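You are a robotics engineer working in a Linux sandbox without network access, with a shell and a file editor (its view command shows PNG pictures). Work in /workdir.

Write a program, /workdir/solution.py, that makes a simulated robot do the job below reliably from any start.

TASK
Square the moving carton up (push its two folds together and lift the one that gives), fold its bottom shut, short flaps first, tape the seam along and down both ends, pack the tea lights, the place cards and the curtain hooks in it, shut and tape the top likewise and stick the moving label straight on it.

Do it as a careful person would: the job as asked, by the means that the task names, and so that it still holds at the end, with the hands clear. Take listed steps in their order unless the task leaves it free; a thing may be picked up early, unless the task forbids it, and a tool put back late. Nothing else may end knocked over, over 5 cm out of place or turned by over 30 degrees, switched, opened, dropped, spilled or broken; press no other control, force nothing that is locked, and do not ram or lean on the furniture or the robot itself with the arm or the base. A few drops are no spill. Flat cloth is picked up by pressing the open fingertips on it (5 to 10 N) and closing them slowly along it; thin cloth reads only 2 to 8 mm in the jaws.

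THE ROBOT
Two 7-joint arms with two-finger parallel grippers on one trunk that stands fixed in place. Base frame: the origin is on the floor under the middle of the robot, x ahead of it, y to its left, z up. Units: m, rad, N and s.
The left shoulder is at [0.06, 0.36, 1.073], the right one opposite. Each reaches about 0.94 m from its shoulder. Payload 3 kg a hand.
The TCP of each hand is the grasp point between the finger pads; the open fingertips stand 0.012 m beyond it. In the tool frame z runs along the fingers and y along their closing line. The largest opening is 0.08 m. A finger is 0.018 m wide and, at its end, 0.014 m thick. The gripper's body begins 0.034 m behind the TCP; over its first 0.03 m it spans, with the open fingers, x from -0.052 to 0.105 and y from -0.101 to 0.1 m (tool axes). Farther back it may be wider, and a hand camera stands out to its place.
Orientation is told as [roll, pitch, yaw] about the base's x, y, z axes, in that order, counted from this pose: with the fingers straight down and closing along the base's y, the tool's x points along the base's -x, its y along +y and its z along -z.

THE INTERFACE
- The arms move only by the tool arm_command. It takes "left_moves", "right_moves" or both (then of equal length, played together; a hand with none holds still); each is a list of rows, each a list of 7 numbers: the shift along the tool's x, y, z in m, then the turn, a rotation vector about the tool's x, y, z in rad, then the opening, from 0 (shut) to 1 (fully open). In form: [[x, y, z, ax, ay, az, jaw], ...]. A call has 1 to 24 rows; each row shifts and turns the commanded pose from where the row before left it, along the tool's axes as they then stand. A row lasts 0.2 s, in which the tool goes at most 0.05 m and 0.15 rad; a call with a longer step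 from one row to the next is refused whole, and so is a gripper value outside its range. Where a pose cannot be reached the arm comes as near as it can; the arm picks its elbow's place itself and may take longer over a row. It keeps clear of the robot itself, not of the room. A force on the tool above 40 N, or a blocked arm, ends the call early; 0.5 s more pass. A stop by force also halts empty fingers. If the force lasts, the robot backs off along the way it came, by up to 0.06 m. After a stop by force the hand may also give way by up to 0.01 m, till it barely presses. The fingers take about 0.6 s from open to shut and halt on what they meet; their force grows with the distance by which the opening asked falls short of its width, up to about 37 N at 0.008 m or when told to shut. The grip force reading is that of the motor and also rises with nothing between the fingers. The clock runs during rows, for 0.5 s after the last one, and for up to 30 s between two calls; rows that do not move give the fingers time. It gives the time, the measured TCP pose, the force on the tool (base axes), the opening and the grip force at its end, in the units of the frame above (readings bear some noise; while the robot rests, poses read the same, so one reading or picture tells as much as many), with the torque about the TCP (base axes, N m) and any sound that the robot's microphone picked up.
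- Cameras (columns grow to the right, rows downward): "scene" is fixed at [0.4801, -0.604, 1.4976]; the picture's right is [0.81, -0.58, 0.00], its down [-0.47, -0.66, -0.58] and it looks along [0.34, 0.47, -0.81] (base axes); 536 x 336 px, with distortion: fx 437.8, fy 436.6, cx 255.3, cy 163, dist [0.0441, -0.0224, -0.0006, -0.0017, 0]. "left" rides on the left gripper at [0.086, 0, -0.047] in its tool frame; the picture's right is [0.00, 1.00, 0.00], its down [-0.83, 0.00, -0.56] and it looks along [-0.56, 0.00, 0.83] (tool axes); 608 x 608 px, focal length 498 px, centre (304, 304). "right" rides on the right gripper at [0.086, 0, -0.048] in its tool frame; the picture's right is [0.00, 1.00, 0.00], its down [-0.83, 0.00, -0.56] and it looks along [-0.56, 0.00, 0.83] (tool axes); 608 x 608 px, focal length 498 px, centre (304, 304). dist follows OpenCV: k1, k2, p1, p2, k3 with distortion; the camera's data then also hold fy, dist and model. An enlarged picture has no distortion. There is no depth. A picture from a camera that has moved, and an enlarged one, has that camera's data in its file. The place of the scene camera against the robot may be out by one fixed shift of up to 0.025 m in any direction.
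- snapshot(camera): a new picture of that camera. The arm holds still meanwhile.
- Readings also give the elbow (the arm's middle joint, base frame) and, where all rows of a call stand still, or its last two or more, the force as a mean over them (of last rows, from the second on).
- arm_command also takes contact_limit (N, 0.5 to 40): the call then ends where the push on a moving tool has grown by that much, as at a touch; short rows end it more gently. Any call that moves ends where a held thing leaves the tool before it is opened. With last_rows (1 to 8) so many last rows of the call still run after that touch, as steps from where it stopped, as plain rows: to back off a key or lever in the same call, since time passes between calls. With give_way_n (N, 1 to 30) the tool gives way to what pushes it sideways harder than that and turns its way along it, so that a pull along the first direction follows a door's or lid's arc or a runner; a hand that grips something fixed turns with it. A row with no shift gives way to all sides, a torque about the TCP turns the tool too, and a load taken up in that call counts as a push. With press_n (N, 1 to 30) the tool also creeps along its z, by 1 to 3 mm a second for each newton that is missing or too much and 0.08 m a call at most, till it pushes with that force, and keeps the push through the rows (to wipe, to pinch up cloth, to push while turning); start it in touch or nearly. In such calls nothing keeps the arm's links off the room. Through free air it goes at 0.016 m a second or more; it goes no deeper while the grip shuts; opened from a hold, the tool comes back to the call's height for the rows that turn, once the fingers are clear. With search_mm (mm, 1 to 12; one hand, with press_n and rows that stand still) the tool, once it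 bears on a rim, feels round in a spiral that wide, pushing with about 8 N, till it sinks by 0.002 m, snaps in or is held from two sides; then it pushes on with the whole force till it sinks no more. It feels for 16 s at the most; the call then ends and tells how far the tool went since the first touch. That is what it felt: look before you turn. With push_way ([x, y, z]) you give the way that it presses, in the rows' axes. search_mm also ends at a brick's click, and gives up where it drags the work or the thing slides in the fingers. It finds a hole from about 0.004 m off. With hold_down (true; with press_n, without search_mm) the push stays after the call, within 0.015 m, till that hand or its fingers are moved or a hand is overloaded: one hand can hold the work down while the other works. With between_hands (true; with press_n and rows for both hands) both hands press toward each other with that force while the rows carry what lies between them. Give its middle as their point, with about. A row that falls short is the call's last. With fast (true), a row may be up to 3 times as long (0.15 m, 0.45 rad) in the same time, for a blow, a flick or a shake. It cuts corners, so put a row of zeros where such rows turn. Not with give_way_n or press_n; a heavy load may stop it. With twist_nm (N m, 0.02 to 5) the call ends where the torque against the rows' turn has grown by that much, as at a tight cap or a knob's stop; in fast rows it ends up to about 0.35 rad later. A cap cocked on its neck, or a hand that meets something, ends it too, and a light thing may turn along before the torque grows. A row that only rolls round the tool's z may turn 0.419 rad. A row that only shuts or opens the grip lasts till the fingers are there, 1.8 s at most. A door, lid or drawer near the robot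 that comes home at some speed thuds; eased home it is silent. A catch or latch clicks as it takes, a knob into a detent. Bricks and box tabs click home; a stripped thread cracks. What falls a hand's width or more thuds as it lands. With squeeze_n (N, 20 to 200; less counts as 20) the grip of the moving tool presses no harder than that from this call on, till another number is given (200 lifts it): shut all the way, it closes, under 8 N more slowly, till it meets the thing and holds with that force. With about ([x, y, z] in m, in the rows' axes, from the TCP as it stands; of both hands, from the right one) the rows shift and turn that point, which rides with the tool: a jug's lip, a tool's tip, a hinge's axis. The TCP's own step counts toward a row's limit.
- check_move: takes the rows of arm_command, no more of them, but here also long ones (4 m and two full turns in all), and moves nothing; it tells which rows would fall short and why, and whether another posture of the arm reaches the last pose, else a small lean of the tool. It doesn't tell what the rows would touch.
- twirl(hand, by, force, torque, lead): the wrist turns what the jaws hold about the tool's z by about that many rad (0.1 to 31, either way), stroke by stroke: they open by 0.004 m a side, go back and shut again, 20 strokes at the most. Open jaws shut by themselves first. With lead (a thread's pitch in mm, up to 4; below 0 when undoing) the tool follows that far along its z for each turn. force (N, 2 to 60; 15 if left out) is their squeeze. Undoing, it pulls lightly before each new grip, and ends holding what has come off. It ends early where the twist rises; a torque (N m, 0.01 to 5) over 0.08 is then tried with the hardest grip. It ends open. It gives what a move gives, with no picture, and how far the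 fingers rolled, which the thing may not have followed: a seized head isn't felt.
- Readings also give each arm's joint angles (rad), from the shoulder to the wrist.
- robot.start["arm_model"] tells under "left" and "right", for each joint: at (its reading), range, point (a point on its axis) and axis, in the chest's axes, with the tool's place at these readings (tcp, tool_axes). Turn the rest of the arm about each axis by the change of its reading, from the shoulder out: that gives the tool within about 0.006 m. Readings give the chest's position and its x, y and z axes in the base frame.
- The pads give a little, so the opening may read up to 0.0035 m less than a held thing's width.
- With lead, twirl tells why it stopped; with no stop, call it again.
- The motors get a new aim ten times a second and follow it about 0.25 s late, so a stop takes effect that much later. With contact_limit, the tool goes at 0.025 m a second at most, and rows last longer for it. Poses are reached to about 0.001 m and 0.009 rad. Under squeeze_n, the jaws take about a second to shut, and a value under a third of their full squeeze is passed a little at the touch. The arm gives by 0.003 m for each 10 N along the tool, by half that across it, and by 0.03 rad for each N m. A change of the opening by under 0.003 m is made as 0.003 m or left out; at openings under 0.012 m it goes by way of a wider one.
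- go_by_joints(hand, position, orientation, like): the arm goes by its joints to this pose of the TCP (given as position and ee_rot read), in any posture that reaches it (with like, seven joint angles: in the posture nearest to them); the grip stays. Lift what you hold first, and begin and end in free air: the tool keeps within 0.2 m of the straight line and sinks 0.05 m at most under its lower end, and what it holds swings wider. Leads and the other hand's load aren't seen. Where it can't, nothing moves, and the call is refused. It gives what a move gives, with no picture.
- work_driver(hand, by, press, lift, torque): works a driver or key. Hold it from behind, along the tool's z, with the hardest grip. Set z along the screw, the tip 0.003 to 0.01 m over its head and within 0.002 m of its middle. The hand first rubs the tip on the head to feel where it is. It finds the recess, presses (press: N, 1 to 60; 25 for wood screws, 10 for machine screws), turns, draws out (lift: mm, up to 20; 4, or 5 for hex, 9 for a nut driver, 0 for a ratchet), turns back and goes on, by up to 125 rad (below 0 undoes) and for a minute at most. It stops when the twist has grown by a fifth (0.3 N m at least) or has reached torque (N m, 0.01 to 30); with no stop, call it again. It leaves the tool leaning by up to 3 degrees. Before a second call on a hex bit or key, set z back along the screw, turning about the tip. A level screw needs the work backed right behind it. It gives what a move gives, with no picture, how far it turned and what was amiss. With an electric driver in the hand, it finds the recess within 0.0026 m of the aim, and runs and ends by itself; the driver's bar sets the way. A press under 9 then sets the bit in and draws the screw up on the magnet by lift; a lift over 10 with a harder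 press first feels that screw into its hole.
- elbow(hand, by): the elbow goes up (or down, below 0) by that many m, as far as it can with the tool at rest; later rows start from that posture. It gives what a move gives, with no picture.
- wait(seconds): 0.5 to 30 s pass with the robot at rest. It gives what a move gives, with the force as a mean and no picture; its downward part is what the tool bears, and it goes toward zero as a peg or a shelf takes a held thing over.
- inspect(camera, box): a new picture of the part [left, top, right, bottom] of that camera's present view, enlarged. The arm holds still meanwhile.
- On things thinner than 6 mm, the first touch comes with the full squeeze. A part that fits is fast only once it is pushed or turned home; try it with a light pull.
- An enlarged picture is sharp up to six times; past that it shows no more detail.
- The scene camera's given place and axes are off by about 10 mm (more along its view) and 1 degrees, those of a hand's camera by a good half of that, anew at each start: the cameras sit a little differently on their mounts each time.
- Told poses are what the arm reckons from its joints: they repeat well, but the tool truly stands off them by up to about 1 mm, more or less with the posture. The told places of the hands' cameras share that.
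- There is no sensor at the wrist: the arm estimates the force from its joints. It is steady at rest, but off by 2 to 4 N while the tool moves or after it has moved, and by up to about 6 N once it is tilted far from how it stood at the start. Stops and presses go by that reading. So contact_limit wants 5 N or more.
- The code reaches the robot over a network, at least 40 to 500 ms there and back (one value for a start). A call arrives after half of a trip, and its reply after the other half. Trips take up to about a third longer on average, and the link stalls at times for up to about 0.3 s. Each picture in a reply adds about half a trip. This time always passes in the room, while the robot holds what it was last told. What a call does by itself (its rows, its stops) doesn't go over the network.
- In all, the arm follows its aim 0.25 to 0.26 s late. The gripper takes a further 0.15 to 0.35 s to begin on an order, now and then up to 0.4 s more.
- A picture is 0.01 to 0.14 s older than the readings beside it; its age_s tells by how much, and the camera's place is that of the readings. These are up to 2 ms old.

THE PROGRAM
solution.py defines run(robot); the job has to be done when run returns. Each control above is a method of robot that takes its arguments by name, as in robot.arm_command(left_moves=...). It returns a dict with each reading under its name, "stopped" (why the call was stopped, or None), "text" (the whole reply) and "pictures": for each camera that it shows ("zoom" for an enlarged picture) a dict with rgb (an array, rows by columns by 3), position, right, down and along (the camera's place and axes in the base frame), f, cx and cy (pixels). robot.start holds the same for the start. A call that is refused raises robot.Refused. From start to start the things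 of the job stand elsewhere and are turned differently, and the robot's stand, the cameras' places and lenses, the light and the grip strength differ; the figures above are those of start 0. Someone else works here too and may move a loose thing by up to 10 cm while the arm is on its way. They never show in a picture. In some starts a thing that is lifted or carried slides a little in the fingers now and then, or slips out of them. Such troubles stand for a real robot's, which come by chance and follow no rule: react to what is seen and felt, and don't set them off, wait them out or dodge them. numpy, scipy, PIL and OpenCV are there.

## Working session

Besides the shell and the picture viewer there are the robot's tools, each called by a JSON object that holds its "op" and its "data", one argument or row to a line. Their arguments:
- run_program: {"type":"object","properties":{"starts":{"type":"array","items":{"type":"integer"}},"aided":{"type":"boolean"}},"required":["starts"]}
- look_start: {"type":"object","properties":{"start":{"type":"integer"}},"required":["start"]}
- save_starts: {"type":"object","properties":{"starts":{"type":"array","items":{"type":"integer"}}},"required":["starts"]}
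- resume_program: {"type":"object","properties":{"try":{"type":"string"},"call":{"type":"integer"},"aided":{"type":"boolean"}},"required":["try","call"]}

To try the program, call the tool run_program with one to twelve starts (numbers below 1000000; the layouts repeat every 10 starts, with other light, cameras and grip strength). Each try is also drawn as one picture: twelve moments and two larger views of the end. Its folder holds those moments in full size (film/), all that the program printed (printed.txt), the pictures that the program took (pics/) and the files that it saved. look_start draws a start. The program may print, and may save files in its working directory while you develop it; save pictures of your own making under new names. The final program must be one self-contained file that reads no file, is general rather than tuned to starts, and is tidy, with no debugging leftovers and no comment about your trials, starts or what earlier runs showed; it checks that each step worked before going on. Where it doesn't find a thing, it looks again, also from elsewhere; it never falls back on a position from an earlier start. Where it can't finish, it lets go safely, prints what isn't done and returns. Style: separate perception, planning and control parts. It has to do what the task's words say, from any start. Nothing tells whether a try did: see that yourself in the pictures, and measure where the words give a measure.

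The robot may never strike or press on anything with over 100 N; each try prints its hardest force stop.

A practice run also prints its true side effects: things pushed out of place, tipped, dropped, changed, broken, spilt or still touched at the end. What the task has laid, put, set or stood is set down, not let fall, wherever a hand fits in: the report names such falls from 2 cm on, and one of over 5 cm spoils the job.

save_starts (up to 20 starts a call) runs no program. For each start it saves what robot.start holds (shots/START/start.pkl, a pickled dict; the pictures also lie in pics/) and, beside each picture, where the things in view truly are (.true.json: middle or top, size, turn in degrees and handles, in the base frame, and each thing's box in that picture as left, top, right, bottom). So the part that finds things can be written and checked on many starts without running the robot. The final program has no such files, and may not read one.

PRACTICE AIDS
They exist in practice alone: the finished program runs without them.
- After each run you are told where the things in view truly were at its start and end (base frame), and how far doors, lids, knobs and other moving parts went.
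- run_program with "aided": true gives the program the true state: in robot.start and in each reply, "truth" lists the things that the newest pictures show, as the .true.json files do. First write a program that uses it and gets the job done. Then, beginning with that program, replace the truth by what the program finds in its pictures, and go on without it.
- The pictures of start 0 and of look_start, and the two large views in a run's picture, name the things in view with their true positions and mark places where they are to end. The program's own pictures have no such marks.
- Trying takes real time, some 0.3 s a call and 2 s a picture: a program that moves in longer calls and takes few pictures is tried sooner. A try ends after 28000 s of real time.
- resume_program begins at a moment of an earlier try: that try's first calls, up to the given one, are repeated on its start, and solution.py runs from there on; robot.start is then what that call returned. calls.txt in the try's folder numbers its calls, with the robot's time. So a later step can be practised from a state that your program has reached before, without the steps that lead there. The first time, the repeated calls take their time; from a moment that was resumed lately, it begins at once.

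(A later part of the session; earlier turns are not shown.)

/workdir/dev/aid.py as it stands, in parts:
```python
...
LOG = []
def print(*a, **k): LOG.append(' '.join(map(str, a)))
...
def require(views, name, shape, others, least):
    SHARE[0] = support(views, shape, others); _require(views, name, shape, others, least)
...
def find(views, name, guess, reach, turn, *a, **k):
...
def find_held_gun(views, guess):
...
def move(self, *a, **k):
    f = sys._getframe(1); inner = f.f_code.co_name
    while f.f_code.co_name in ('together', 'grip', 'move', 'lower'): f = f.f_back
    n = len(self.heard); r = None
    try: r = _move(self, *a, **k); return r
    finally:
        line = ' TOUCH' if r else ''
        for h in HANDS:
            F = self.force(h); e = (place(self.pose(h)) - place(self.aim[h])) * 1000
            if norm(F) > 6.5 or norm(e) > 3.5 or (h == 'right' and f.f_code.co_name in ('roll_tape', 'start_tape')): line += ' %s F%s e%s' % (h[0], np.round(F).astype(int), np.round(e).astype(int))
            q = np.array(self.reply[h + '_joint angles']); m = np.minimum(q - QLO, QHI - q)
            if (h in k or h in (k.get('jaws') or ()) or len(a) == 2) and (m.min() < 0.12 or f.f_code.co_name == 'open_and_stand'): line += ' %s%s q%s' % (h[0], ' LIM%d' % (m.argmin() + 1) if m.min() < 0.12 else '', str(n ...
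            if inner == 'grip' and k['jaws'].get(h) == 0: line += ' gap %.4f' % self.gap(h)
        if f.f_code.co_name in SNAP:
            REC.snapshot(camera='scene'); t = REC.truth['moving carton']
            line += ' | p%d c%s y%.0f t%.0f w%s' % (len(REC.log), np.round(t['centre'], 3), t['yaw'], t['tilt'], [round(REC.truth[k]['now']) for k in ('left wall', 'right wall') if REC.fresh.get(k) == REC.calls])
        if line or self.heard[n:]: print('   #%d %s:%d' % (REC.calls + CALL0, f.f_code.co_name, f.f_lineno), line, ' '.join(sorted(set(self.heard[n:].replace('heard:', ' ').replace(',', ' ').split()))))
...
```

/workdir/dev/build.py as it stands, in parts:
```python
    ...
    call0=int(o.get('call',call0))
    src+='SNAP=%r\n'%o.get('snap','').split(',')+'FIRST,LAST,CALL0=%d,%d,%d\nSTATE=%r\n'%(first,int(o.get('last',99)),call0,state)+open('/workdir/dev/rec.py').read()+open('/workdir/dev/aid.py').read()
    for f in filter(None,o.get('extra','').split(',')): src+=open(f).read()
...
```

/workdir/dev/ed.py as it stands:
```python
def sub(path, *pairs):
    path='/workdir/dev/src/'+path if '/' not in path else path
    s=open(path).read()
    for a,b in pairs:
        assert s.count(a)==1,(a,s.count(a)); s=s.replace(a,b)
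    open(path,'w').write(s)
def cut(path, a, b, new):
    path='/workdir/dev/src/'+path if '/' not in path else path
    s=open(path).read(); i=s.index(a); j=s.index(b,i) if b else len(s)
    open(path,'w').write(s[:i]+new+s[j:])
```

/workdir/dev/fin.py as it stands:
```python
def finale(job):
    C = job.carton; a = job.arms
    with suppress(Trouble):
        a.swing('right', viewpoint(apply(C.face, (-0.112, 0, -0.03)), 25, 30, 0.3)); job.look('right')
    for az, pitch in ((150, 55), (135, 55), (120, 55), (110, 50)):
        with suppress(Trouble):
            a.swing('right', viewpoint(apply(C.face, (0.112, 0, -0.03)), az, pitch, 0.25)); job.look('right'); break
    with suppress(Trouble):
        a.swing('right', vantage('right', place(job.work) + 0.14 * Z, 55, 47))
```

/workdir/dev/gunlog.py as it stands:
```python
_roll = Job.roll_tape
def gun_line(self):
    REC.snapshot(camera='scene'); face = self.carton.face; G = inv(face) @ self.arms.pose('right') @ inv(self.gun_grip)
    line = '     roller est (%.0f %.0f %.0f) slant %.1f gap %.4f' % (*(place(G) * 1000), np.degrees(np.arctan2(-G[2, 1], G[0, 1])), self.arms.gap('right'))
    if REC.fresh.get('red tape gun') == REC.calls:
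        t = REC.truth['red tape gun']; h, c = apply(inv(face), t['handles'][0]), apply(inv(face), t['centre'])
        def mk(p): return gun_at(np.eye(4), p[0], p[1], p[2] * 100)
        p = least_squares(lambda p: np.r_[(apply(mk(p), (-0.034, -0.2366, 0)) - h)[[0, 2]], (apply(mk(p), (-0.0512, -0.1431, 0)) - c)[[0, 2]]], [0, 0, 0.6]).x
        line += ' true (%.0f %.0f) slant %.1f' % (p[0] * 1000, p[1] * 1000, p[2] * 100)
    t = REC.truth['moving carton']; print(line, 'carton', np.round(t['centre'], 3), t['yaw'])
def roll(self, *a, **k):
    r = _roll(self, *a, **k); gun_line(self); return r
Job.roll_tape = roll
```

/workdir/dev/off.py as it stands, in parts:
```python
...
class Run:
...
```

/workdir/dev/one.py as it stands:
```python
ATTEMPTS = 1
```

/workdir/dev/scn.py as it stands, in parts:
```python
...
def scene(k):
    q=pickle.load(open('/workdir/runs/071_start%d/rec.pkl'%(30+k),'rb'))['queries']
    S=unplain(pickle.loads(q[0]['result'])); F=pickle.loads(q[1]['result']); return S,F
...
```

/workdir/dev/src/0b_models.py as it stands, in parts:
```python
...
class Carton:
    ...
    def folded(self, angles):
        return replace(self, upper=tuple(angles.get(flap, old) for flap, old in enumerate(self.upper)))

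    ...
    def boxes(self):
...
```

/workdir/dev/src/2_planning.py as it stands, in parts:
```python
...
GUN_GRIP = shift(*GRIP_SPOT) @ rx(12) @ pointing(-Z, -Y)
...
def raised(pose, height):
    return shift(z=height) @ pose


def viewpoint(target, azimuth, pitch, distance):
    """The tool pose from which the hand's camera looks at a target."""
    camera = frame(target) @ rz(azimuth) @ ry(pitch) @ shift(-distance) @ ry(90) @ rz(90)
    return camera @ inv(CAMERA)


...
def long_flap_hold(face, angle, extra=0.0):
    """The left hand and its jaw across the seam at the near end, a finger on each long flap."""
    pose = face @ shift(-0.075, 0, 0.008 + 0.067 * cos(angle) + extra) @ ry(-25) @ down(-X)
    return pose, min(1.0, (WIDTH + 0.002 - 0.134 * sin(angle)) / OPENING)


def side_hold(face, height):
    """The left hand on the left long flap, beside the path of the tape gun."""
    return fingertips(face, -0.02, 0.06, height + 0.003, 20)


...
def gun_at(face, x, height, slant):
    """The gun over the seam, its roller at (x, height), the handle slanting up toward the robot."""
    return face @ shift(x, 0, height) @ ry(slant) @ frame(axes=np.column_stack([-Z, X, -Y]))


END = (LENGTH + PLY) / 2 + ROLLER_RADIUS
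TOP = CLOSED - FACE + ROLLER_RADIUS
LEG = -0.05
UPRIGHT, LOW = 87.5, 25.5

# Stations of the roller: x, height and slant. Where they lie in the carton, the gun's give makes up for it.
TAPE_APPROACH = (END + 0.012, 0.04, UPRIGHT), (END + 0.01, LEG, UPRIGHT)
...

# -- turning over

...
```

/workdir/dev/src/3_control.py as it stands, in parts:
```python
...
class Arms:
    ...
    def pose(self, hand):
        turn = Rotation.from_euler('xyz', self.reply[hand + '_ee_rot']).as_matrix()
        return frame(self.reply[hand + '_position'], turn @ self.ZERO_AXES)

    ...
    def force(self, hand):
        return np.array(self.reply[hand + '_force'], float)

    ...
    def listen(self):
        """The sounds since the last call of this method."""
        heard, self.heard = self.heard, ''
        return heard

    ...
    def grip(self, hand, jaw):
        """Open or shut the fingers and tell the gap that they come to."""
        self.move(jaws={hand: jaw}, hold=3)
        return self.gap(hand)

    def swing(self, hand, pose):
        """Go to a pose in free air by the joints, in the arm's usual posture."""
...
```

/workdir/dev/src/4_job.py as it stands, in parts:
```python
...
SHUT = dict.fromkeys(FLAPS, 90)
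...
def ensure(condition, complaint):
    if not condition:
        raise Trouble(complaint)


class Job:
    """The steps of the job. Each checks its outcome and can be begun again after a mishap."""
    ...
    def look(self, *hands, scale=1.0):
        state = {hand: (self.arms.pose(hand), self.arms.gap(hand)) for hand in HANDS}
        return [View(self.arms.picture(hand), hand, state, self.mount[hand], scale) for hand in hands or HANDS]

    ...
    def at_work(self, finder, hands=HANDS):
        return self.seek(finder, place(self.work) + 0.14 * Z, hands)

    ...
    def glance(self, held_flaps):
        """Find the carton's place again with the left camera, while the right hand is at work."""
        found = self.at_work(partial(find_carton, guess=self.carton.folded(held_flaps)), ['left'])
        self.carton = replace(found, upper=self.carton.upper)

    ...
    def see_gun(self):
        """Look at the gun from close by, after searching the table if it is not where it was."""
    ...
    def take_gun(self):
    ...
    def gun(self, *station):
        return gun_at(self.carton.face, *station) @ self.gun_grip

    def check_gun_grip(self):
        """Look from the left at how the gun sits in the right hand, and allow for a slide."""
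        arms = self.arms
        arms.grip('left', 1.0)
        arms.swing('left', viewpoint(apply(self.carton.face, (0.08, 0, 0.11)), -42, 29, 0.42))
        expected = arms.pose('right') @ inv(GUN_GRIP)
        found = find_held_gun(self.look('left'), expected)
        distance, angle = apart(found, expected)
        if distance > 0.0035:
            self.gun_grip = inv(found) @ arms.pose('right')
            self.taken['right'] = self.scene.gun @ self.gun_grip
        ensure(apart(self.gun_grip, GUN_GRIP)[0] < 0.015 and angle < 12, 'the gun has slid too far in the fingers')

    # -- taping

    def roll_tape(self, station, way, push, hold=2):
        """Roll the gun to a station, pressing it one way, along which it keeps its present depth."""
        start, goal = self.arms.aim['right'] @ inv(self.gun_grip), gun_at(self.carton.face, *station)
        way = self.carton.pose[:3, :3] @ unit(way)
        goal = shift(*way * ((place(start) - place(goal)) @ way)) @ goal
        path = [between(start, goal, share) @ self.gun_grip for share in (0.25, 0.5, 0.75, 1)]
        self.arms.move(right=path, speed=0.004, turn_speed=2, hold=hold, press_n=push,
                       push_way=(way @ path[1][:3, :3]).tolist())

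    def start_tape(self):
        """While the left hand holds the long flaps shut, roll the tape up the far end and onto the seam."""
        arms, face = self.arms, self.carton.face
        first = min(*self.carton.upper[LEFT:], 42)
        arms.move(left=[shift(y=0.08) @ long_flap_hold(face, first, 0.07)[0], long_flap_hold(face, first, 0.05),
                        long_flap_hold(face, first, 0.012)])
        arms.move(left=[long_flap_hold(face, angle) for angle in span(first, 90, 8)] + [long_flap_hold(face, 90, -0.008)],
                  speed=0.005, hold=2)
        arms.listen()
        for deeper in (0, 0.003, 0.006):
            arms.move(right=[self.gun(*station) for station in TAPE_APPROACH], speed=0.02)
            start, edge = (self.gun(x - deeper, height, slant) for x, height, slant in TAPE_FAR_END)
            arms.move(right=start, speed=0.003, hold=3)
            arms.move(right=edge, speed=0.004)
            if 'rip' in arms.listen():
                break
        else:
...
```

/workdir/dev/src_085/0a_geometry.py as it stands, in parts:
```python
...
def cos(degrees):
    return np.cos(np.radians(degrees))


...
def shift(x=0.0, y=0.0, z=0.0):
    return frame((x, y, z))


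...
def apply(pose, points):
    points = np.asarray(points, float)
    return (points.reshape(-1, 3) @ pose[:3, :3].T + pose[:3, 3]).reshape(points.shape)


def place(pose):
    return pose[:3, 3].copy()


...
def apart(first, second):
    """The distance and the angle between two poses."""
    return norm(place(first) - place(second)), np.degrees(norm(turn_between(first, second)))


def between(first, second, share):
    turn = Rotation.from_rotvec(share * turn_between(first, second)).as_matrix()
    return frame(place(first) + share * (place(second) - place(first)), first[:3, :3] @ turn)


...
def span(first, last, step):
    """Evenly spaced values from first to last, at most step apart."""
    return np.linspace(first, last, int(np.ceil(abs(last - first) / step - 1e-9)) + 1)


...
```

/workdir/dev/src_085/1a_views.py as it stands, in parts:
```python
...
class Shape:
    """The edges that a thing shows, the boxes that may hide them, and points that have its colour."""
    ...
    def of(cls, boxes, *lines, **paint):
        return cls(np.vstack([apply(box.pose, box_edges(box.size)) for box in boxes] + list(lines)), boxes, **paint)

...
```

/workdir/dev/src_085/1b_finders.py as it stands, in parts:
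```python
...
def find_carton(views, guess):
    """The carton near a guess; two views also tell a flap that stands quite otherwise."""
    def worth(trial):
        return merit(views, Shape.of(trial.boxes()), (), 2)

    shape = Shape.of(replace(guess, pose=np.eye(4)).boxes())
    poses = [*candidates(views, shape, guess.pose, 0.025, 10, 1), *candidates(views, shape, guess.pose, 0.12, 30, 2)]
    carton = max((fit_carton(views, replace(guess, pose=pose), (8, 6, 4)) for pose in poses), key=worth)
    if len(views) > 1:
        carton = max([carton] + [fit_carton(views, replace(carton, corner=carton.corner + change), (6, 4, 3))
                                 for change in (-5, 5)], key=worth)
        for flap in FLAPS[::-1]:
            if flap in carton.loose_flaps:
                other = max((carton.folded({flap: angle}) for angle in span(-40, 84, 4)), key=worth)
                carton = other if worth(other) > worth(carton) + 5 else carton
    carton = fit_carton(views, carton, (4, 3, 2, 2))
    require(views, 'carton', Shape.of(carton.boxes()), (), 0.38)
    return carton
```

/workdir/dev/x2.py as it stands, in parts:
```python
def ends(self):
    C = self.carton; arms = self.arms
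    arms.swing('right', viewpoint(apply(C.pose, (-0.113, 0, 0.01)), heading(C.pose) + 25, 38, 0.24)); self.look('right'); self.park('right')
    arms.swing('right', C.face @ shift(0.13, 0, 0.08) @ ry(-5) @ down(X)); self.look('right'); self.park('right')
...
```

{"op": "resume_program", "data": {
  "try": "089_start79",
  "call": 163,
  "aided": true
}}

```text
start 79: the program ran to its end; ended at 510 s after 33 calls; force stops 0; side effects: moving carton back bottom is still touched; moving carton front bottom is still touched; tape gun is still touched; picture: runs/090_start79/film.png
truly, at the start (base frame, m): moving carton middle [0.725, -0.131, 0.742], turned -89.0 degrees; tea lights middle [0.657, 0.054, 0.77], turned -5.0 degrees; moving carton inside top [0.68, -0.131, 0.823], turned -89.0 degrees; place cards middle [0.631, 0.172, 0.764], turned -91.0 degrees; curtain hooks middle [0.716, 0.172, 0.766], turned -82.0 degrees; moving label middle [0.848, 0.129, 0.824], turned -87.0 degrees; moving carton back bottom flap middle [0.637, -0.292, 0.751], turned to 0.0 degrees (shut 90.0, open 0.0); moving carton right bottom flap middle [0.641, -0.322, 0.745], turned to -0.0 degrees (shut 90.0, open 0.0); moving carton back wall middle [0.728, -0.29, 0.751], turned to 178.0 degrees (shut 90.0, open 0.0); moving carton right wall middle [0.728, -0.321, 0.745], turned to 2.0 degrees (shut 90.0, open 0.0); moving carton front bottom flap middle [0.633, -0.132, 0.742], turned to 0.0 degrees (shut 90.0, open 0.0); moving carton back top flap middle [0.819, -0.289, 0.751], turned to 0.0 degrees (shut 90.0, open 0.0); moving carton left bottom flap middle [0.637, -0.102, 0.748], turned to 0.0 degrees (shut 90.0, open 0.0); moving carton left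 wall middle [0.724, -0.1, 0.748], turned to 2.0 degrees (shut 90.0, open 0.0); red tape gun middle [0.77, -0.477, 0.769], turned 13.0 degrees; moving carton front top flap middle [0.816, -0.129, 0.742], turned to 0.0 degrees (shut 90.0, open 0.0)
truly, at the end (base frame, m): moving carton middle [0.66, -0.142, 0.871], turned 175.0 degrees; tea lights middle [0.657, 0.054, 0.77], turned -5.0 degrees; moving label middle [0.848, 0.129, 0.824], turned -87.0 degrees; moving carton right bottom flap middle [0.584, -0.216, 0.918], turned to 90.0 degrees (shut 90.0, open 0.0); red tape gun middle [0.875, -0.24, 1.062], turned -5.0 degrees; moving carton right wall middle [0.544, -0.213, 0.871], turned to 91.9 degrees (shut 90.0, open 0.0); moving carton front bottom flap middle [0.656, -0.182, 0.922], turned to 90.3 degrees (shut 90.0, open 0.0); moving carton back bottom flap middle [0.654, -0.264, 0.922], turned to 90.3 degrees (shut 90.0, open 0.0); moving carton back wall middle [0.651, -0.305, 0.871], turned to 88.1 degrees (shut 90.0, open 0.0); moving carton left bottom flap middle [0.726, -0.231, 0.918], turned to 90.0 degrees (shut 90.0, open 0.0); moving carton right top flap middle [0.544, -0.213, 0.784], turned to -0.0 degrees (shut 90.0, open 0.0); moving carton front top flap middle [0.66, -0.142, 0.78], turned to 1.0 degrees (shut 90.0, open 0.0); moving carton back top flap middle [0.651, -0.304, 0.78], turned to 1.2 degrees (shut 90.0, open 0.0); carton leaflet middle [1.074, -0.222, 0.873], turned -88.0 degrees; black felt board middle [0.768, 0.135, 0.744], turned -87.0 degrees
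truly, parts that move: moving carton back bottom flap turns from 90 (shut) to 0 (open) degrees: 0 at the start, 0 to 90.3 on the way, 90.3 at the end; moving carton right bottom flap turns from 90 (shut) to 0 (open) degrees: -0 at the start, -0 to 90 on the way, 90 at the end; moving carton back wall turns from 90 (shut) to 0 (open) degrees: 178 at the start, 88.1 to 178 on the way, 88.1 at the end; moving carton right wall turns from 90 (shut) to 0 (open) degrees: 2 at the start, 2 to 91.9 on the way, 91.9 at the end; moving carton front bottom flap turns from 90 (shut) to 0 (open) degrees: 0 at the start, 0 to 90.3 on the way, 90.3 at the end; moving carton back top flap turns from 90 (shut) to 0 (open) degrees: 0 at the start, 0 to 1.5 on the way, 1.2 at the end; moving carton left bottom flap turns from 90 (shut) to 0 (open) degrees: 0 at the start, 0 to 90 on the way, 90 at the end; moving carton left wall turns from 90 (shut) to 0 (open) degrees: 2 at the start, 2 to 2 on the way, 2 at the end
OK
```

```bash
cd /workdir; cat $(ls -d runs/* | tail -1)/log.txt | sed 's/ r LIM4 q.*\]/ LIM4/' | cut -c1-250
```

```text
d 0.006  F[ 0. -0. -5.] | x124 F4.3,-5.1 g21.8  | x124 F3.0,-4.8 g21.8  | x123 F1.6,-5.1 g21.8  | x123 F2.7,-6.3 g21.8  | x123 F2.9,-3.4 g21.8 
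     roller est (123 1 -2) slant 86.5 gap 0.0218 true (124 1) slant 86.3 carton [ 0.66  -0.141  0.871] 175.0
  off 
d 0.009  F[-0. -0. -4.] | x123 F5.7,-4.9 g21.8 rip | x122 F4.9,-7.2 g21.8  | x122 F6.0,-6.2 g21.8 rip | x122 F5.0,-6.0 g21.8 rip | x122 F4.6,-5.1 g21.8 
     roller est (122 1 -3) slant 86.0 gap 0.0218 true (123 -0) slant 85.8 carton [ 0.659 -0.142  0.872] 175.0
  off 
d 0.012 heard: snap F[ 0. -2. -5.] | x121 F5.4,-4.6 g22.2  | x120 F4.1,-5.5 g22.2 rip | x120 F3.9,-5.6 g22.2 rip | x119 F5.5,-5.3 g22.2 rip | x119 F4.4,-4.6 g22.2 
     roller est (119 1 -4) slant 85.8 gap 0.0222 true (121 -2) slant 85.2 carton [ 0.659 -0.142  0.872] 175.0
  off 
d 0.015 heard: snap F[ 0. -2. -5.] | x118 F7.3,-5.4 g22.2  | x117 F5.7,-5.7 g22.2 rip | x117 F3.5,-5.0 g22.2 rip | x116 F4.3,-6.1 g22.2 rip | x116 F4.9,-7.0 g22.2 
     roller est (116 2 -6) slant 85.5 gap 0.0222 true (123 -4) slant 83.3 carton [ 0.659 -0.142  0.872] 175.0
  off 
```

```bash
cd /workdir; export OMP_NUM_THREADS=1 OPENBLAS_NUM_THREADS=1; for f in runs/085_start*/log.txt; do echo $(basename $(dirname $f)) $(grep -o "^  carton p[0-9]* s0\.[0-9]*" $f | grep -o "s0.*" | tr -d s | tr '\n' ' ') '|' $(grep -o "^  carton p[0-9]*,[0-9]* s0\.[0-9]*" $f | grep -o "s0.*" | sort | head -3| tr -d s | tr '\n' ' ') '| tape' $(grep -o "^  tape p.* s0\.[0-9]*" $f | grep -o "s0.*"); done
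cat > dev/t48.py <<'EOF'
exec(open('dev/scn.py').read())
import glob
for d in sorted(glob.glob('runs/08[0-5]_*')):
    try: R=Run(d.split('/')[-1])
    except Exception as e: continue
    f=[e['reply']['right_grasp_force'] for e in R.log if abs(e['reply']['right_finger_gap']-0.0218)<0.001]
    if f: print(d[-7:],round(np.median(f),1),end='; ')
EOF
python3 dev/t48.py; echo; grep -n "^def support" -A16 dev/src/1a_views.py; python3 dev/show.py 500 3 089 -3 -2 -1
```

```text
085_start71 0.52 0.57 0.54 0.43 0.64 0.66 0.54 0.47 | 0.49 0.51 0.55 | tape s0.66 s0.59
085_start72 0.58 0.61 0.59 0.31 0.39 0.64 0.72 0.59 0.45 | 0.52 0.53 0.60 | tape s0.70 s0.71
085_start73 0.56 0.57 0.56 0.45 0.63 0.64 0.54 0.53 | 0.48 0.52 0.52 | tape s0.70 s0.60
085_start74 0.57 0.57 0.57 0.46 0.63 0.64 0.59 0.49 | 0.50 0.56 0.57 | tape s0.69 s0.59
085_start76 0.61 0.60 0.60 0.55 0.65 0.71 0.64 0.49 | 0.40 0.43 0.45 | tape s0.69 s0.71
085_start77 0.57 0.57 0.55 0.47 0.60 0.68 0.61 0.50 | 0.52 0.55 0.56 | tape s0.66 s0.64
085_start78 0.60 | 0.55 0.56 0.57 | tape
085_start79 0.51 0.50 0.49 0.46 0.56 0.51 0.50 0.43 | 0.52 0.52 0.53 | tape s0.63 s0.59
start50 27.0; start51 33.2; start53 26.3; start54 28.2; start55 45.2; start56 37.0; start58 30.3; start50 26.9; start60 32.0; start65 33.9; start71 33.2; start72 40.8; start73 35.1; start74 30.0; start76 44.2; start77 29.0; start79 30.0; 
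225:def support(views, shape, others):
226-    """The share of a shape's edges in view that the pictures bear out."""
227-    hits = []
228-    for view in views:
229-        edges = shape.edges[shown(view, shape, others)]
230-        if len(edges):
231-            found, _, plainness = view.nearest_edges(edges, 2)
232-            hits.extend(plainness * (norm(found - view.pixels(edges[:, 0]), axis=1) < 1.5))
233-    return np.sum(hits) / (len(hits) + 20)
234-
235-
236-def refine(views, model, spread, others, reaches=(5, 3, 2, 2), start=None):
237-    """The values for which a model's edges lie best on those of the pictures.
238-
239-    The model makes a shape from the values; the spread tells how far from 0 each is likely to be.
240-    """
241-    spread = np.array(spread, float)
/workdir/runs/089_start79 (1500, 500)
```

View /workdir/v/a.png

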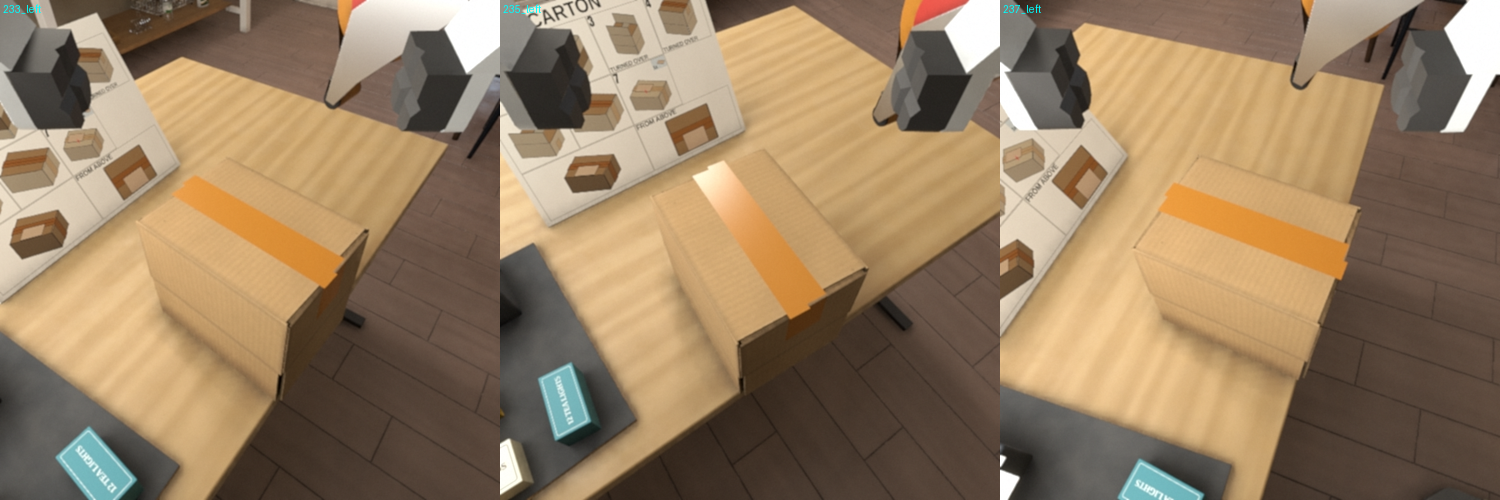

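```bash
cd /workdir; export OMP_NUM_THREADS=1 OPENBLAS_NUM_THREADS=1; python3 - <<'EOF'
exec(open('dev/ed.py').read())
cut('2_planning.py','# Stations of the roller','# -- turning over','''# Stations of the roller: x, height and slant. Where they lie in the carton, the give of arm and grip presses the tape on.
TAPE_APPROACH = (END + 0.012, 0.04, UPRIGHT), (END + 0.008, LEG, UPRIGHT), (END - 0.013, LEG, UPRIGHT)
TAPE_FAR_END = (END - 0.016, LEG / 2, UPRIGHT), (END - 0.018, 0, UPRIGHT)
TAPE_FAR_EDGE = (END - 0.022, TOP - 0.005, UPRIGHT), (END - 0.04, TOP - 0.005, UPRIGHT)
TAPE_REST = 0.045, TOP, UPRIGHT
TAPE_SEAM = (0.02, TOP, 80), (-0.02, TOP, 60), (-0.07, TOP, 35), (-0.1, TOP, LOW)
TAPE_NEAR_EDGE = (-END - 0.005, TOP, LOW), (-END - 0.005, -0.008, LOW)
TAPE_PARTING = (-END - 0.012, LEG, 35), (-END - 0.028, LEG + 0.01, 40), (-END - 0.028, 0.08, 40)


''')
cut('4_job.py','    def check_gun_grip','    # -- turning over','''    def check_gun_grip(self):
        """Look from the left at how the gun sits in the right hand, and allow for it."""
        arms = self.arms
        arms.grip('left', 1.0)
        arms.swing('left', viewpoint(apply(self.carton.face, (0.08, 0, 0.11)), -42, 29, 0.42))
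        self.gun_grip = inv(find_held_gun(self.look('left'), arms.pose('right') @ inv(GUN_GRIP))) @ arms.pose('right')
        self.taken['right'] = self.scene.gun @ self.gun_grip
        distance, angle = apart(self.gun_grip, GUN_GRIP)
        ensure(distance < 0.015 and angle < 12, 'the gun has slid too far in the fingers')

    # -- taping

    def roller(self):
        """Where the gun's roller is aimed, over the carton's face."""
        return apply(inv(self.carton.face), place(self.arms.aim['right'] @ inv(self.gun_grip)))

    def press_gun(self, station, way, push, hold=2):
        """Roll the gun to a station while pressing it one way, along which it keeps its present depth."""
        start, goal = self.arms.aim['right'] @ inv(self.gun_grip), gun_at(self.carton.face, *station)
        way = self.carton.pose[:3, :3] @ way
        goal = shift(*way * ((place(start) - place(goal)) @ way)) @ goal
        path = [between(start, goal, share) @ self.gun_grip for share in (0.25, 0.5, 0.75, 1)]
        self.arms.move(right=path, speed=0.004, turn_speed=2, hold=hold, press_n=push,
                       push_way=(way @ path[1][:3, :3]).tolist())
        return self.arms.listen()

    def draw_gun(self, *stations):
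        self.arms.move(right=[self.gun(*station) for station in stations], speed=0.004, hold=1, slack=0.015)
        return self.arms.listen()

    def start_tape(self):
        """While the left hand holds the long flaps shut, roll the tape up the far end and onto the seam."""
        arms, face = self.arms, self.carton.face
        first = min(*self.carton.upper[LEFT:], 42)
        arms.move(left=[shift(y=0.08) @ long_flap_hold(face, first, 0.07)[0], long_flap_hold(face, first, 0.05),
                        long_flap_hold(face, first, 0.012)])
        arms.move(left=[long_flap_hold(face, angle) for angle in span(first, 90, 8)] + [long_flap_hold(face, 90, -0.008)],
                  speed=0.005, hold=2)
        arms.move(right=[self.gun(*station) for station in TAPE_APPROACH[:2]], speed=0.02)
        self.draw_gun(TAPE_APPROACH[2])
        sounds = [self.draw_gun((x - 0.003 * self.failures, height, slant)) for x, height, slant in TAPE_FAR_END]
        sounds += [self.draw_gun(*TAPE_FAR_EDGE), self.press_gun(TAPE_REST, -Z, 3)]
        arms.move(left=[long_flap_hold(face, 90, 0.05), shift(y=0.1) @ long_flap_hold(face, 90, 0.12)[0]], speed=0.03)
        return sounds

    def finish_tape(self):
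        """While the left hand holds the carton, roll the tape along the seam and down the near end, and part it."""
        arms, face = self.arms, self.carton.face
        arms.move(left=[shift(y=0.08) @ side_hold(face, 0.1), side_hold(face, 0.02)], jaws={'left': 1.0})
        arms.move(left=side_hold(face, -0.004), speed=0.005, hold=2)
        sounds = [self.press_gun(station, -Z, 3) for station in TAPE_SEAM]
        tipped = (TOP - 0.003 - self.roller()[2]) / cos(LOW)
        self.gun_grip = shift(tipped) @ self.gun_grip
        over_edge = self.press_gun(TAPE_NEAR_EDGE[0], -Z, 3) + self.draw_gun(TAPE_NEAR_EDGE[1])
        over_edge += self.press_gun(TAPE_NEAR_EDGE[1], X, max(5 - arms.force('right') @ face[:3, 0], 1), hold=6)
        wall = self.roller()[0] + 0.004 + 0.001 * self.failures
        sounds += [over_edge + self.draw_gun((wall, -0.01, LOW), (wall, -0.032, LOW)), self.draw_gun((wall, LEG, LOW))]
        arms.move(right=[self.gun(*station) for station in TAPE_PARTING], speed=0.012, hold=2)
        ensure('snap' in arms.listen(), 'the tape did not part')
        arms.move(left=[side_hold(face, 0.03), shift(y=0.08) @ side_hold(face, 0.1)])
        return sounds

    def tape(self):
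        """The tape rips off the roll wherever it sticks, and snaps where the strip ends."""
        arms = self.arms
        self.see_gun()
        self.take_gun()
        arms.move(right=raised(arms.aim['right'], 0.18), speed=0.025)
        arms.move(right=[shift(y=-0.15) @ self.gun(0.08, 0.12, 40), self.gun(END + 0.012, 0.08, 75),
                         self.gun(END + 0.012, 0.08, UPRIGHT)], speed=0.03, turn_speed=6, hold=1)
        self.check_gun_grip()
        self.glance({})
        sounds = self.start_tape()
        with suppress(NotSeen):
            self.glance(SHUT)
        sounds += self.finish_tape()
        self.carton = self.carton.folded(SHUT)
        arms.move(right=shift(y=-0.2) @ self.gun(0.0, 0.08, 40), speed=0.03)
        ensure(all('rip' in heard and 'snap' not in heard for heard in sounds), 'the strip did not stick all the way')
        self.glance({})
        self.at_work(lambda views: find(views, 'tape', self.carton.top, 0.012, 2), ['left'])

''')
sub('1b_finders.py',("    require(views, 'carton', Shape.of(carton.boxes()), (), 0.38)\n","""    distance, angle = apart(carton.pose, guess.pose)
    require(views, 'carton', Shape.of(carton.boxes()), (), 0.25 if distance < 0.015 and angle < 5 else 0.36)
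"""))
s=open('dev/gunlog.py').read()
s=s.replace("_roll = Job.roll_tape\n","")
s=s[:s.index('def roll(')]+'''def wrapped(f):
    def roll(self, *a, **k):
        r = f(self, *a, **k); n = len(LOG); gun_line(self); LOG[n:] = [LOG[-1][:-37] + ' F%s %s' % (np.round(self.arms.force('right')).astype(int), r.replace('heard: ', ''))]; return r
    return roll
Job.press_gun, Job.draw_gun = wrapped(Job.press_gun), wrapped(Job.draw_gun)
'''
s=s.replace("print(line, 'carton', np.round(t['centre'], 3), t['yaw'])","print(line, 'c', np.round(t['centre'][:2], 3), t['yaw'], ' ' * 36)")
open('dev/gunlog.py','w').write(s)
s=open('dev/aid.py').read()
s=s.replace(" or (h == 'right' and f.f_code.co_name in ('roll_tape', 'start_tape'))","")
open('dev/aid.py','w').write(s)
EOF
python3 dev/build.py from=085_start79:8 last=10 extra=dev/fin.py,dev/gunlog.py,dev/one.py
```

```text
resume 085_start79 call 145
```

{"op": "resume_program", "data": {
  "try": "085_start79",
  "call": 145,
  "aided": true
}}

```text
start 79: the program ran to its end; ended at 546 s after 70 calls; force stops 0; side effects: none; picture: runs/091_start79/film.png
truly, at the start (base frame, m): moving carton middle [0.725, -0.131, 0.742], turned -89.0 degrees; tea lights middle [0.657, 0.054, 0.77], turned -5.0 degrees; moving carton inside top [0.68, -0.131, 0.823], turned -89.0 degrees; place cards middle [0.631, 0.172, 0.764], turned -91.0 degrees; curtain hooks middle [0.716, 0.172, 0.766], turned -82.0 degrees; moving label middle [0.848, 0.129, 0.824], turned -87.0 degrees; moving carton back bottom flap middle [0.637, -0.292, 0.751], turned to 0.0 degrees (shut 90.0, open 0.0); moving carton right bottom flap middle [0.641, -0.322, 0.745], turned to -0.0 degrees (shut 90.0, open 0.0); moving carton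 back wall middle [0.728, -0.29, 0.751], turned to 178.0 degrees (shut 90.0, open 0.0); moving carton right wall middle [0.728, -0.321, 0.745], turned to 2.0 degrees (shut 90.0, open 0.0); moving carton front bottom flap middle [0.633, -0.132, 0.742], turned to 0.0 degrees (shut 90.0, open 0.0); moving carton back top flap middle [0.819, -0.289, 0.751], turned to 0.0 degrees (shut 90.0, open 0.0); moving carton left bottom flap middle [0.637, -0.102, 0.748], turned to 0.0 degrees (shut 90.0, open 0.0); moving carton left wall middle [0.724, -0.1, 0.748], turned to 2.0 degrees (shut 90.0, open 0.0); red tape gun middle [0.77, -0.477, 0.769], turned 13.0 degrees; moving carton front top flap middle [0.816, -0.129, 0.742], turned to 0.0 degrees (shut 90.0, open 0.0)
truly, at the end (base frame, m): moving carton middle [0.661, -0.14, 0.871], turned 175.0 degrees; tea lights middle [0.657, 0.054, 0.77], turned -5.0 degrees; moving carton inside top [0.654, -0.222, 0.916], turned 175.0 degrees; moving label middle [0.848, 0.129, 0.824], turned -87.0 degrees; red tape gun middle [0.772, -0.585, 0.769], turned 14.0 degrees; moving carton back wall middle [0.653, -0.304, 0.871], turned to 88.1 degrees (shut 90.0, open 0.0); moving carton back bottom flap middle [0.656, -0.263, 0.922], turned to 90.1 degrees (shut 90.0, open 0.0); moving carton back top flap middle [0.653, -0.303, 0.78], turned to 1.1 degrees (shut 90.0, open 0.0); moving carton right bottom flap middle [0.586, -0.215, 0.918], turned to 89.8 degrees (shut 90.0, open 0.0); moving carton front bottom flap middle [0.657, -0.181, 0.922], turned to 90.1 degrees (shut 90.0, open 0.0); moving carton left bottom flap middle [0.728, -0.229, 0.918], turned to 89.8 degrees (shut 90.0, open 0.0); moving carton left wall middle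 [0.768, -0.231, 0.871], turned to 91.9 degrees (shut 90.0, open 0.0); moving carton right wall middle [0.545, -0.213, 0.871], turned to 91.9 degrees (shut 90.0, open 0.0)
truly, parts that move: moving carton back bottom flap turns from 90 (shut) to 0 (open) degrees: 0 at the start, 0 to 90.3 on the way, 90.1 at the end; moving carton right bottom flap turns from 90 (shut) to 0 (open) degrees: -0 at the start, -0 to 90 on the way, 89.8 at the end; moving carton back wall turns from 90 (shut) to 0 (open) degrees: 178 at the start, 88.1 to 178 on the way, 88.1 at the end; moving carton right wall turns from 90 (shut) to 0 (open) degrees: 2 at the start, 2 to 91.9 on the way, 91.9 at the end; moving carton front bottom flap turns from 90 (shut) to 0 (open) degrees: 0 at the start, 0 to 90.3 on the way, 90.1 at the end; moving carton back top flap turns from 90 (shut) to 0 (open) degrees: 0 at the start, 0 to 1.7 on the way, 1.1 at the end; moving carton left bottom flap turns from 90 (shut) to 0 (open) degrees: 0 at the start, 0 to 90 on the way, 89.8 at the end; moving carton left wall turns from 90 (shut) to 0 (open) degrees: 2 at the start, 2 to 91.9 on the way, 91.9 at the end
FAILED | Could not lay the tape gun aside: the right hand fell short by 0.011 m and 1 degrees
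```

```bash
cd /workdir; grep -v "^   #" $(ls -d runs/* | tail -1)/log.txt | cut -c1-200; python3 dev/show.py 500 3 last -3 -2 -1
```

```text
== 8 tape the bottom (call 145, 401 s)
  tape gun p0 r0.12 s0.78 moved (-2 -1 -1.3) err (2 2 0.4)
  held gun p1 s0.71 [-0.  -2.  -0.2] 0.2 true [ 0.  -2.2  0.4] 0.4
  carton p2 s0.50 (0.659 -0.225 0.871|-5) moved (1 -1 -1.4) c92 [86 86 49 50] err (2 -1 -1.3) c+0 [-2, -2, -3, 0] tilt 90
     roller est (119 -1 -50) slant 85.9 gap 0.0222 true (122 -50) slant 85.0 c [ 0.66  -0.141] 175.0 F[ 5 -1 -7] rip
     roller est (116 -1 -26) slant 85.9 gap 0.0222 true (121 -27) slant 84.4 c [ 0.659 -0.142] 175.0 F[ 5 -1 -7] rip
     roller est (114 -1 -1) slant 85.9 gap 0.0222 true (121 -2) slant 83.8 c [ 0.659 -0.142] 175.0 F[ 6 -1 -6] rip
     roller est (85 1 14) slant 87.6 gap 0.0218 true (83 13) slant 88.2 c [ 0.66  -0.141] 175.0 F[0 0 5] rip, rip
     roller est (43 1 14) slant 87.8 gap 0.0218 true (42 14) slant 88.1 c [ 0.66  -0.141] 175.0 F[ 0  0 -3] rip, rip
  carton p8 s0.51 (0.657 -0.222 0.871|-5) moved (-2 3 0.2) c93 [90 90 90 90] err (1 1 -0.1) c+1 [0, 0, 0, 0] tilt 90
     roller est (21 -0 14) slant 79.7 gap 0.0218 true (21 14) slant 80.0 c [ 0.66  -0.141] 175.0 F[2 0 1] rip
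     roller est (-18 1 14) slant 59.5 gap 0.0218 true (-18 14) slant 59.6 c [ 0.66  -0.141] 175.0 F[2 0 2] riprip
     roller est (-70 -0 14) slant 34.7 gap 0.0218 true (-69 14) slant 34.5 c [ 0.66  -0.141] 175.0 F[ 0 -1  1] rip, riprip
     roller est (-100 -1 13) slant 25.0 gap 0.0218 true (-99 13) slant 25.0 c [ 0.66  -0.141] 175.0 F[ 0 -1  3] rip, rip
     roller est (-134 -1 -1) slant 27.4 gap 0.0218 true (-134 -2) slant 27.6 c [ 0.66  -0.141] 175.0 F[ 2 -1 -5] 
     roller est (-129 0 -7) slant 25.0 gap 0.0218 true (-129 -6) slant 25.2 c [ 0.66  -0.141] 175.0 F[ 0  0 -4] 
     roller est (-127 1 -9) slant 25.8 gap 0.0218 true (-127 -10) slant 26.3 c [ 0.66  -0.141] 175.0 F[-4  0 -5] rip
     roller est (-125 1 -34) slant 26.0 gap 0.0218 true (-126 -35) slant 26.9 c [ 0.661 -0.14 ] 175.0 F[-5  0 -4] rip
     roller est (-124 -2 -51) slant 25.8 gap 0.0222 true (-124 -52) slant 26.3 c [ 0.661 -0.14 ] 175.0 F[-6  1 -3] rip
  carton p18 s0.37 (0.659 -0.223 0.871|-5) moved (2 -1 -0.1) c93 [90 90 90 90] err (2 -1 -0.2) c+1 [0, 0, 0, 0] tilt 90
  tape p19 r0.01 s0.68 moved (0 1 0.8) 
== 9 lay the tape gun aside (call 205, 521 s)
   !! #207 the right hand fell short by 0.011 m and 1 degrees ['set_down:1523', 'lay_gun:1701', '<lambda>:1416'] [ 0.6  0.   0.   1.7  0.   1.3 -0.3] [-0.5  0.8  0.1  1.6  0.1  0.5 -0.7]
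Could not lay the tape gun aside: the right hand fell short by 0.011 m and 1 degrees
/workdir/runs/091_start79 (1500, 500)
```

```bash
cd /workdir; grep "^   #" $(ls -d runs/* | tail -1)/log.txt | sed 's/ r LIM4 q.*\]/ LIM4/' | cut -c1-200 | tail -16
```

```text
   #166 draw_gun:1734  l F[-3  1 11] e[-1 -1  8] r F[ 5 -1 -7] e[2 0 0] rip
   #168 draw_gun:1734  l F[-3  1 11] e[-2 -1  8] r F[ 6 -1 -6] e[1 0 0] rip
   #170 draw_gun:1734  l F[ 1 -1 11] e[ 0 -1  8] rip
   #172 press_gun:1729  l F[ 0 -1 11] e[ 0 -1  8] rip
   #178 finish_tape:1756  l F[ 0  1 12] e[0 0 8] 
   #179 press_gun:1729  l F[ 0  1 12] e[0 0 8] rip
   #182 press_gun:1729  l F[ 0  1 12] e[0 0 8] rip
   #185 press_gun:1729  l F[ 0  1 12] e[0 0 8] rip
   #187 press_gun:1729  l F[ 0  1 12] e[0 0 8] LIM4 rip
   #189 press_gun:1729  l F[ 0  1 12] e[0 0 8] LIM4 
   #191 draw_gun:1734  l F[ 0  1 12] e[0 0 8] LIM4 
   #193 press_gun:1729  l F[ 0  1 12] e[0 0 8] LIM4 rip
   #195 draw_gun:1734  l F[ 2  0 12] e[2 0 8] LIM4 rip
   #197 draw_gun:1734  l F[ 3  0 13] e[2 0 8] r F[-6  1 -3] e[-1  0 -1] LIM4 rip
   #199 finish_tape:1764  l F[ 2  1 13] e[2 0 8] LIM4 snap
   #201 tape:1784  r F[ 0  0 -5] e[-2 -1  5] 
```

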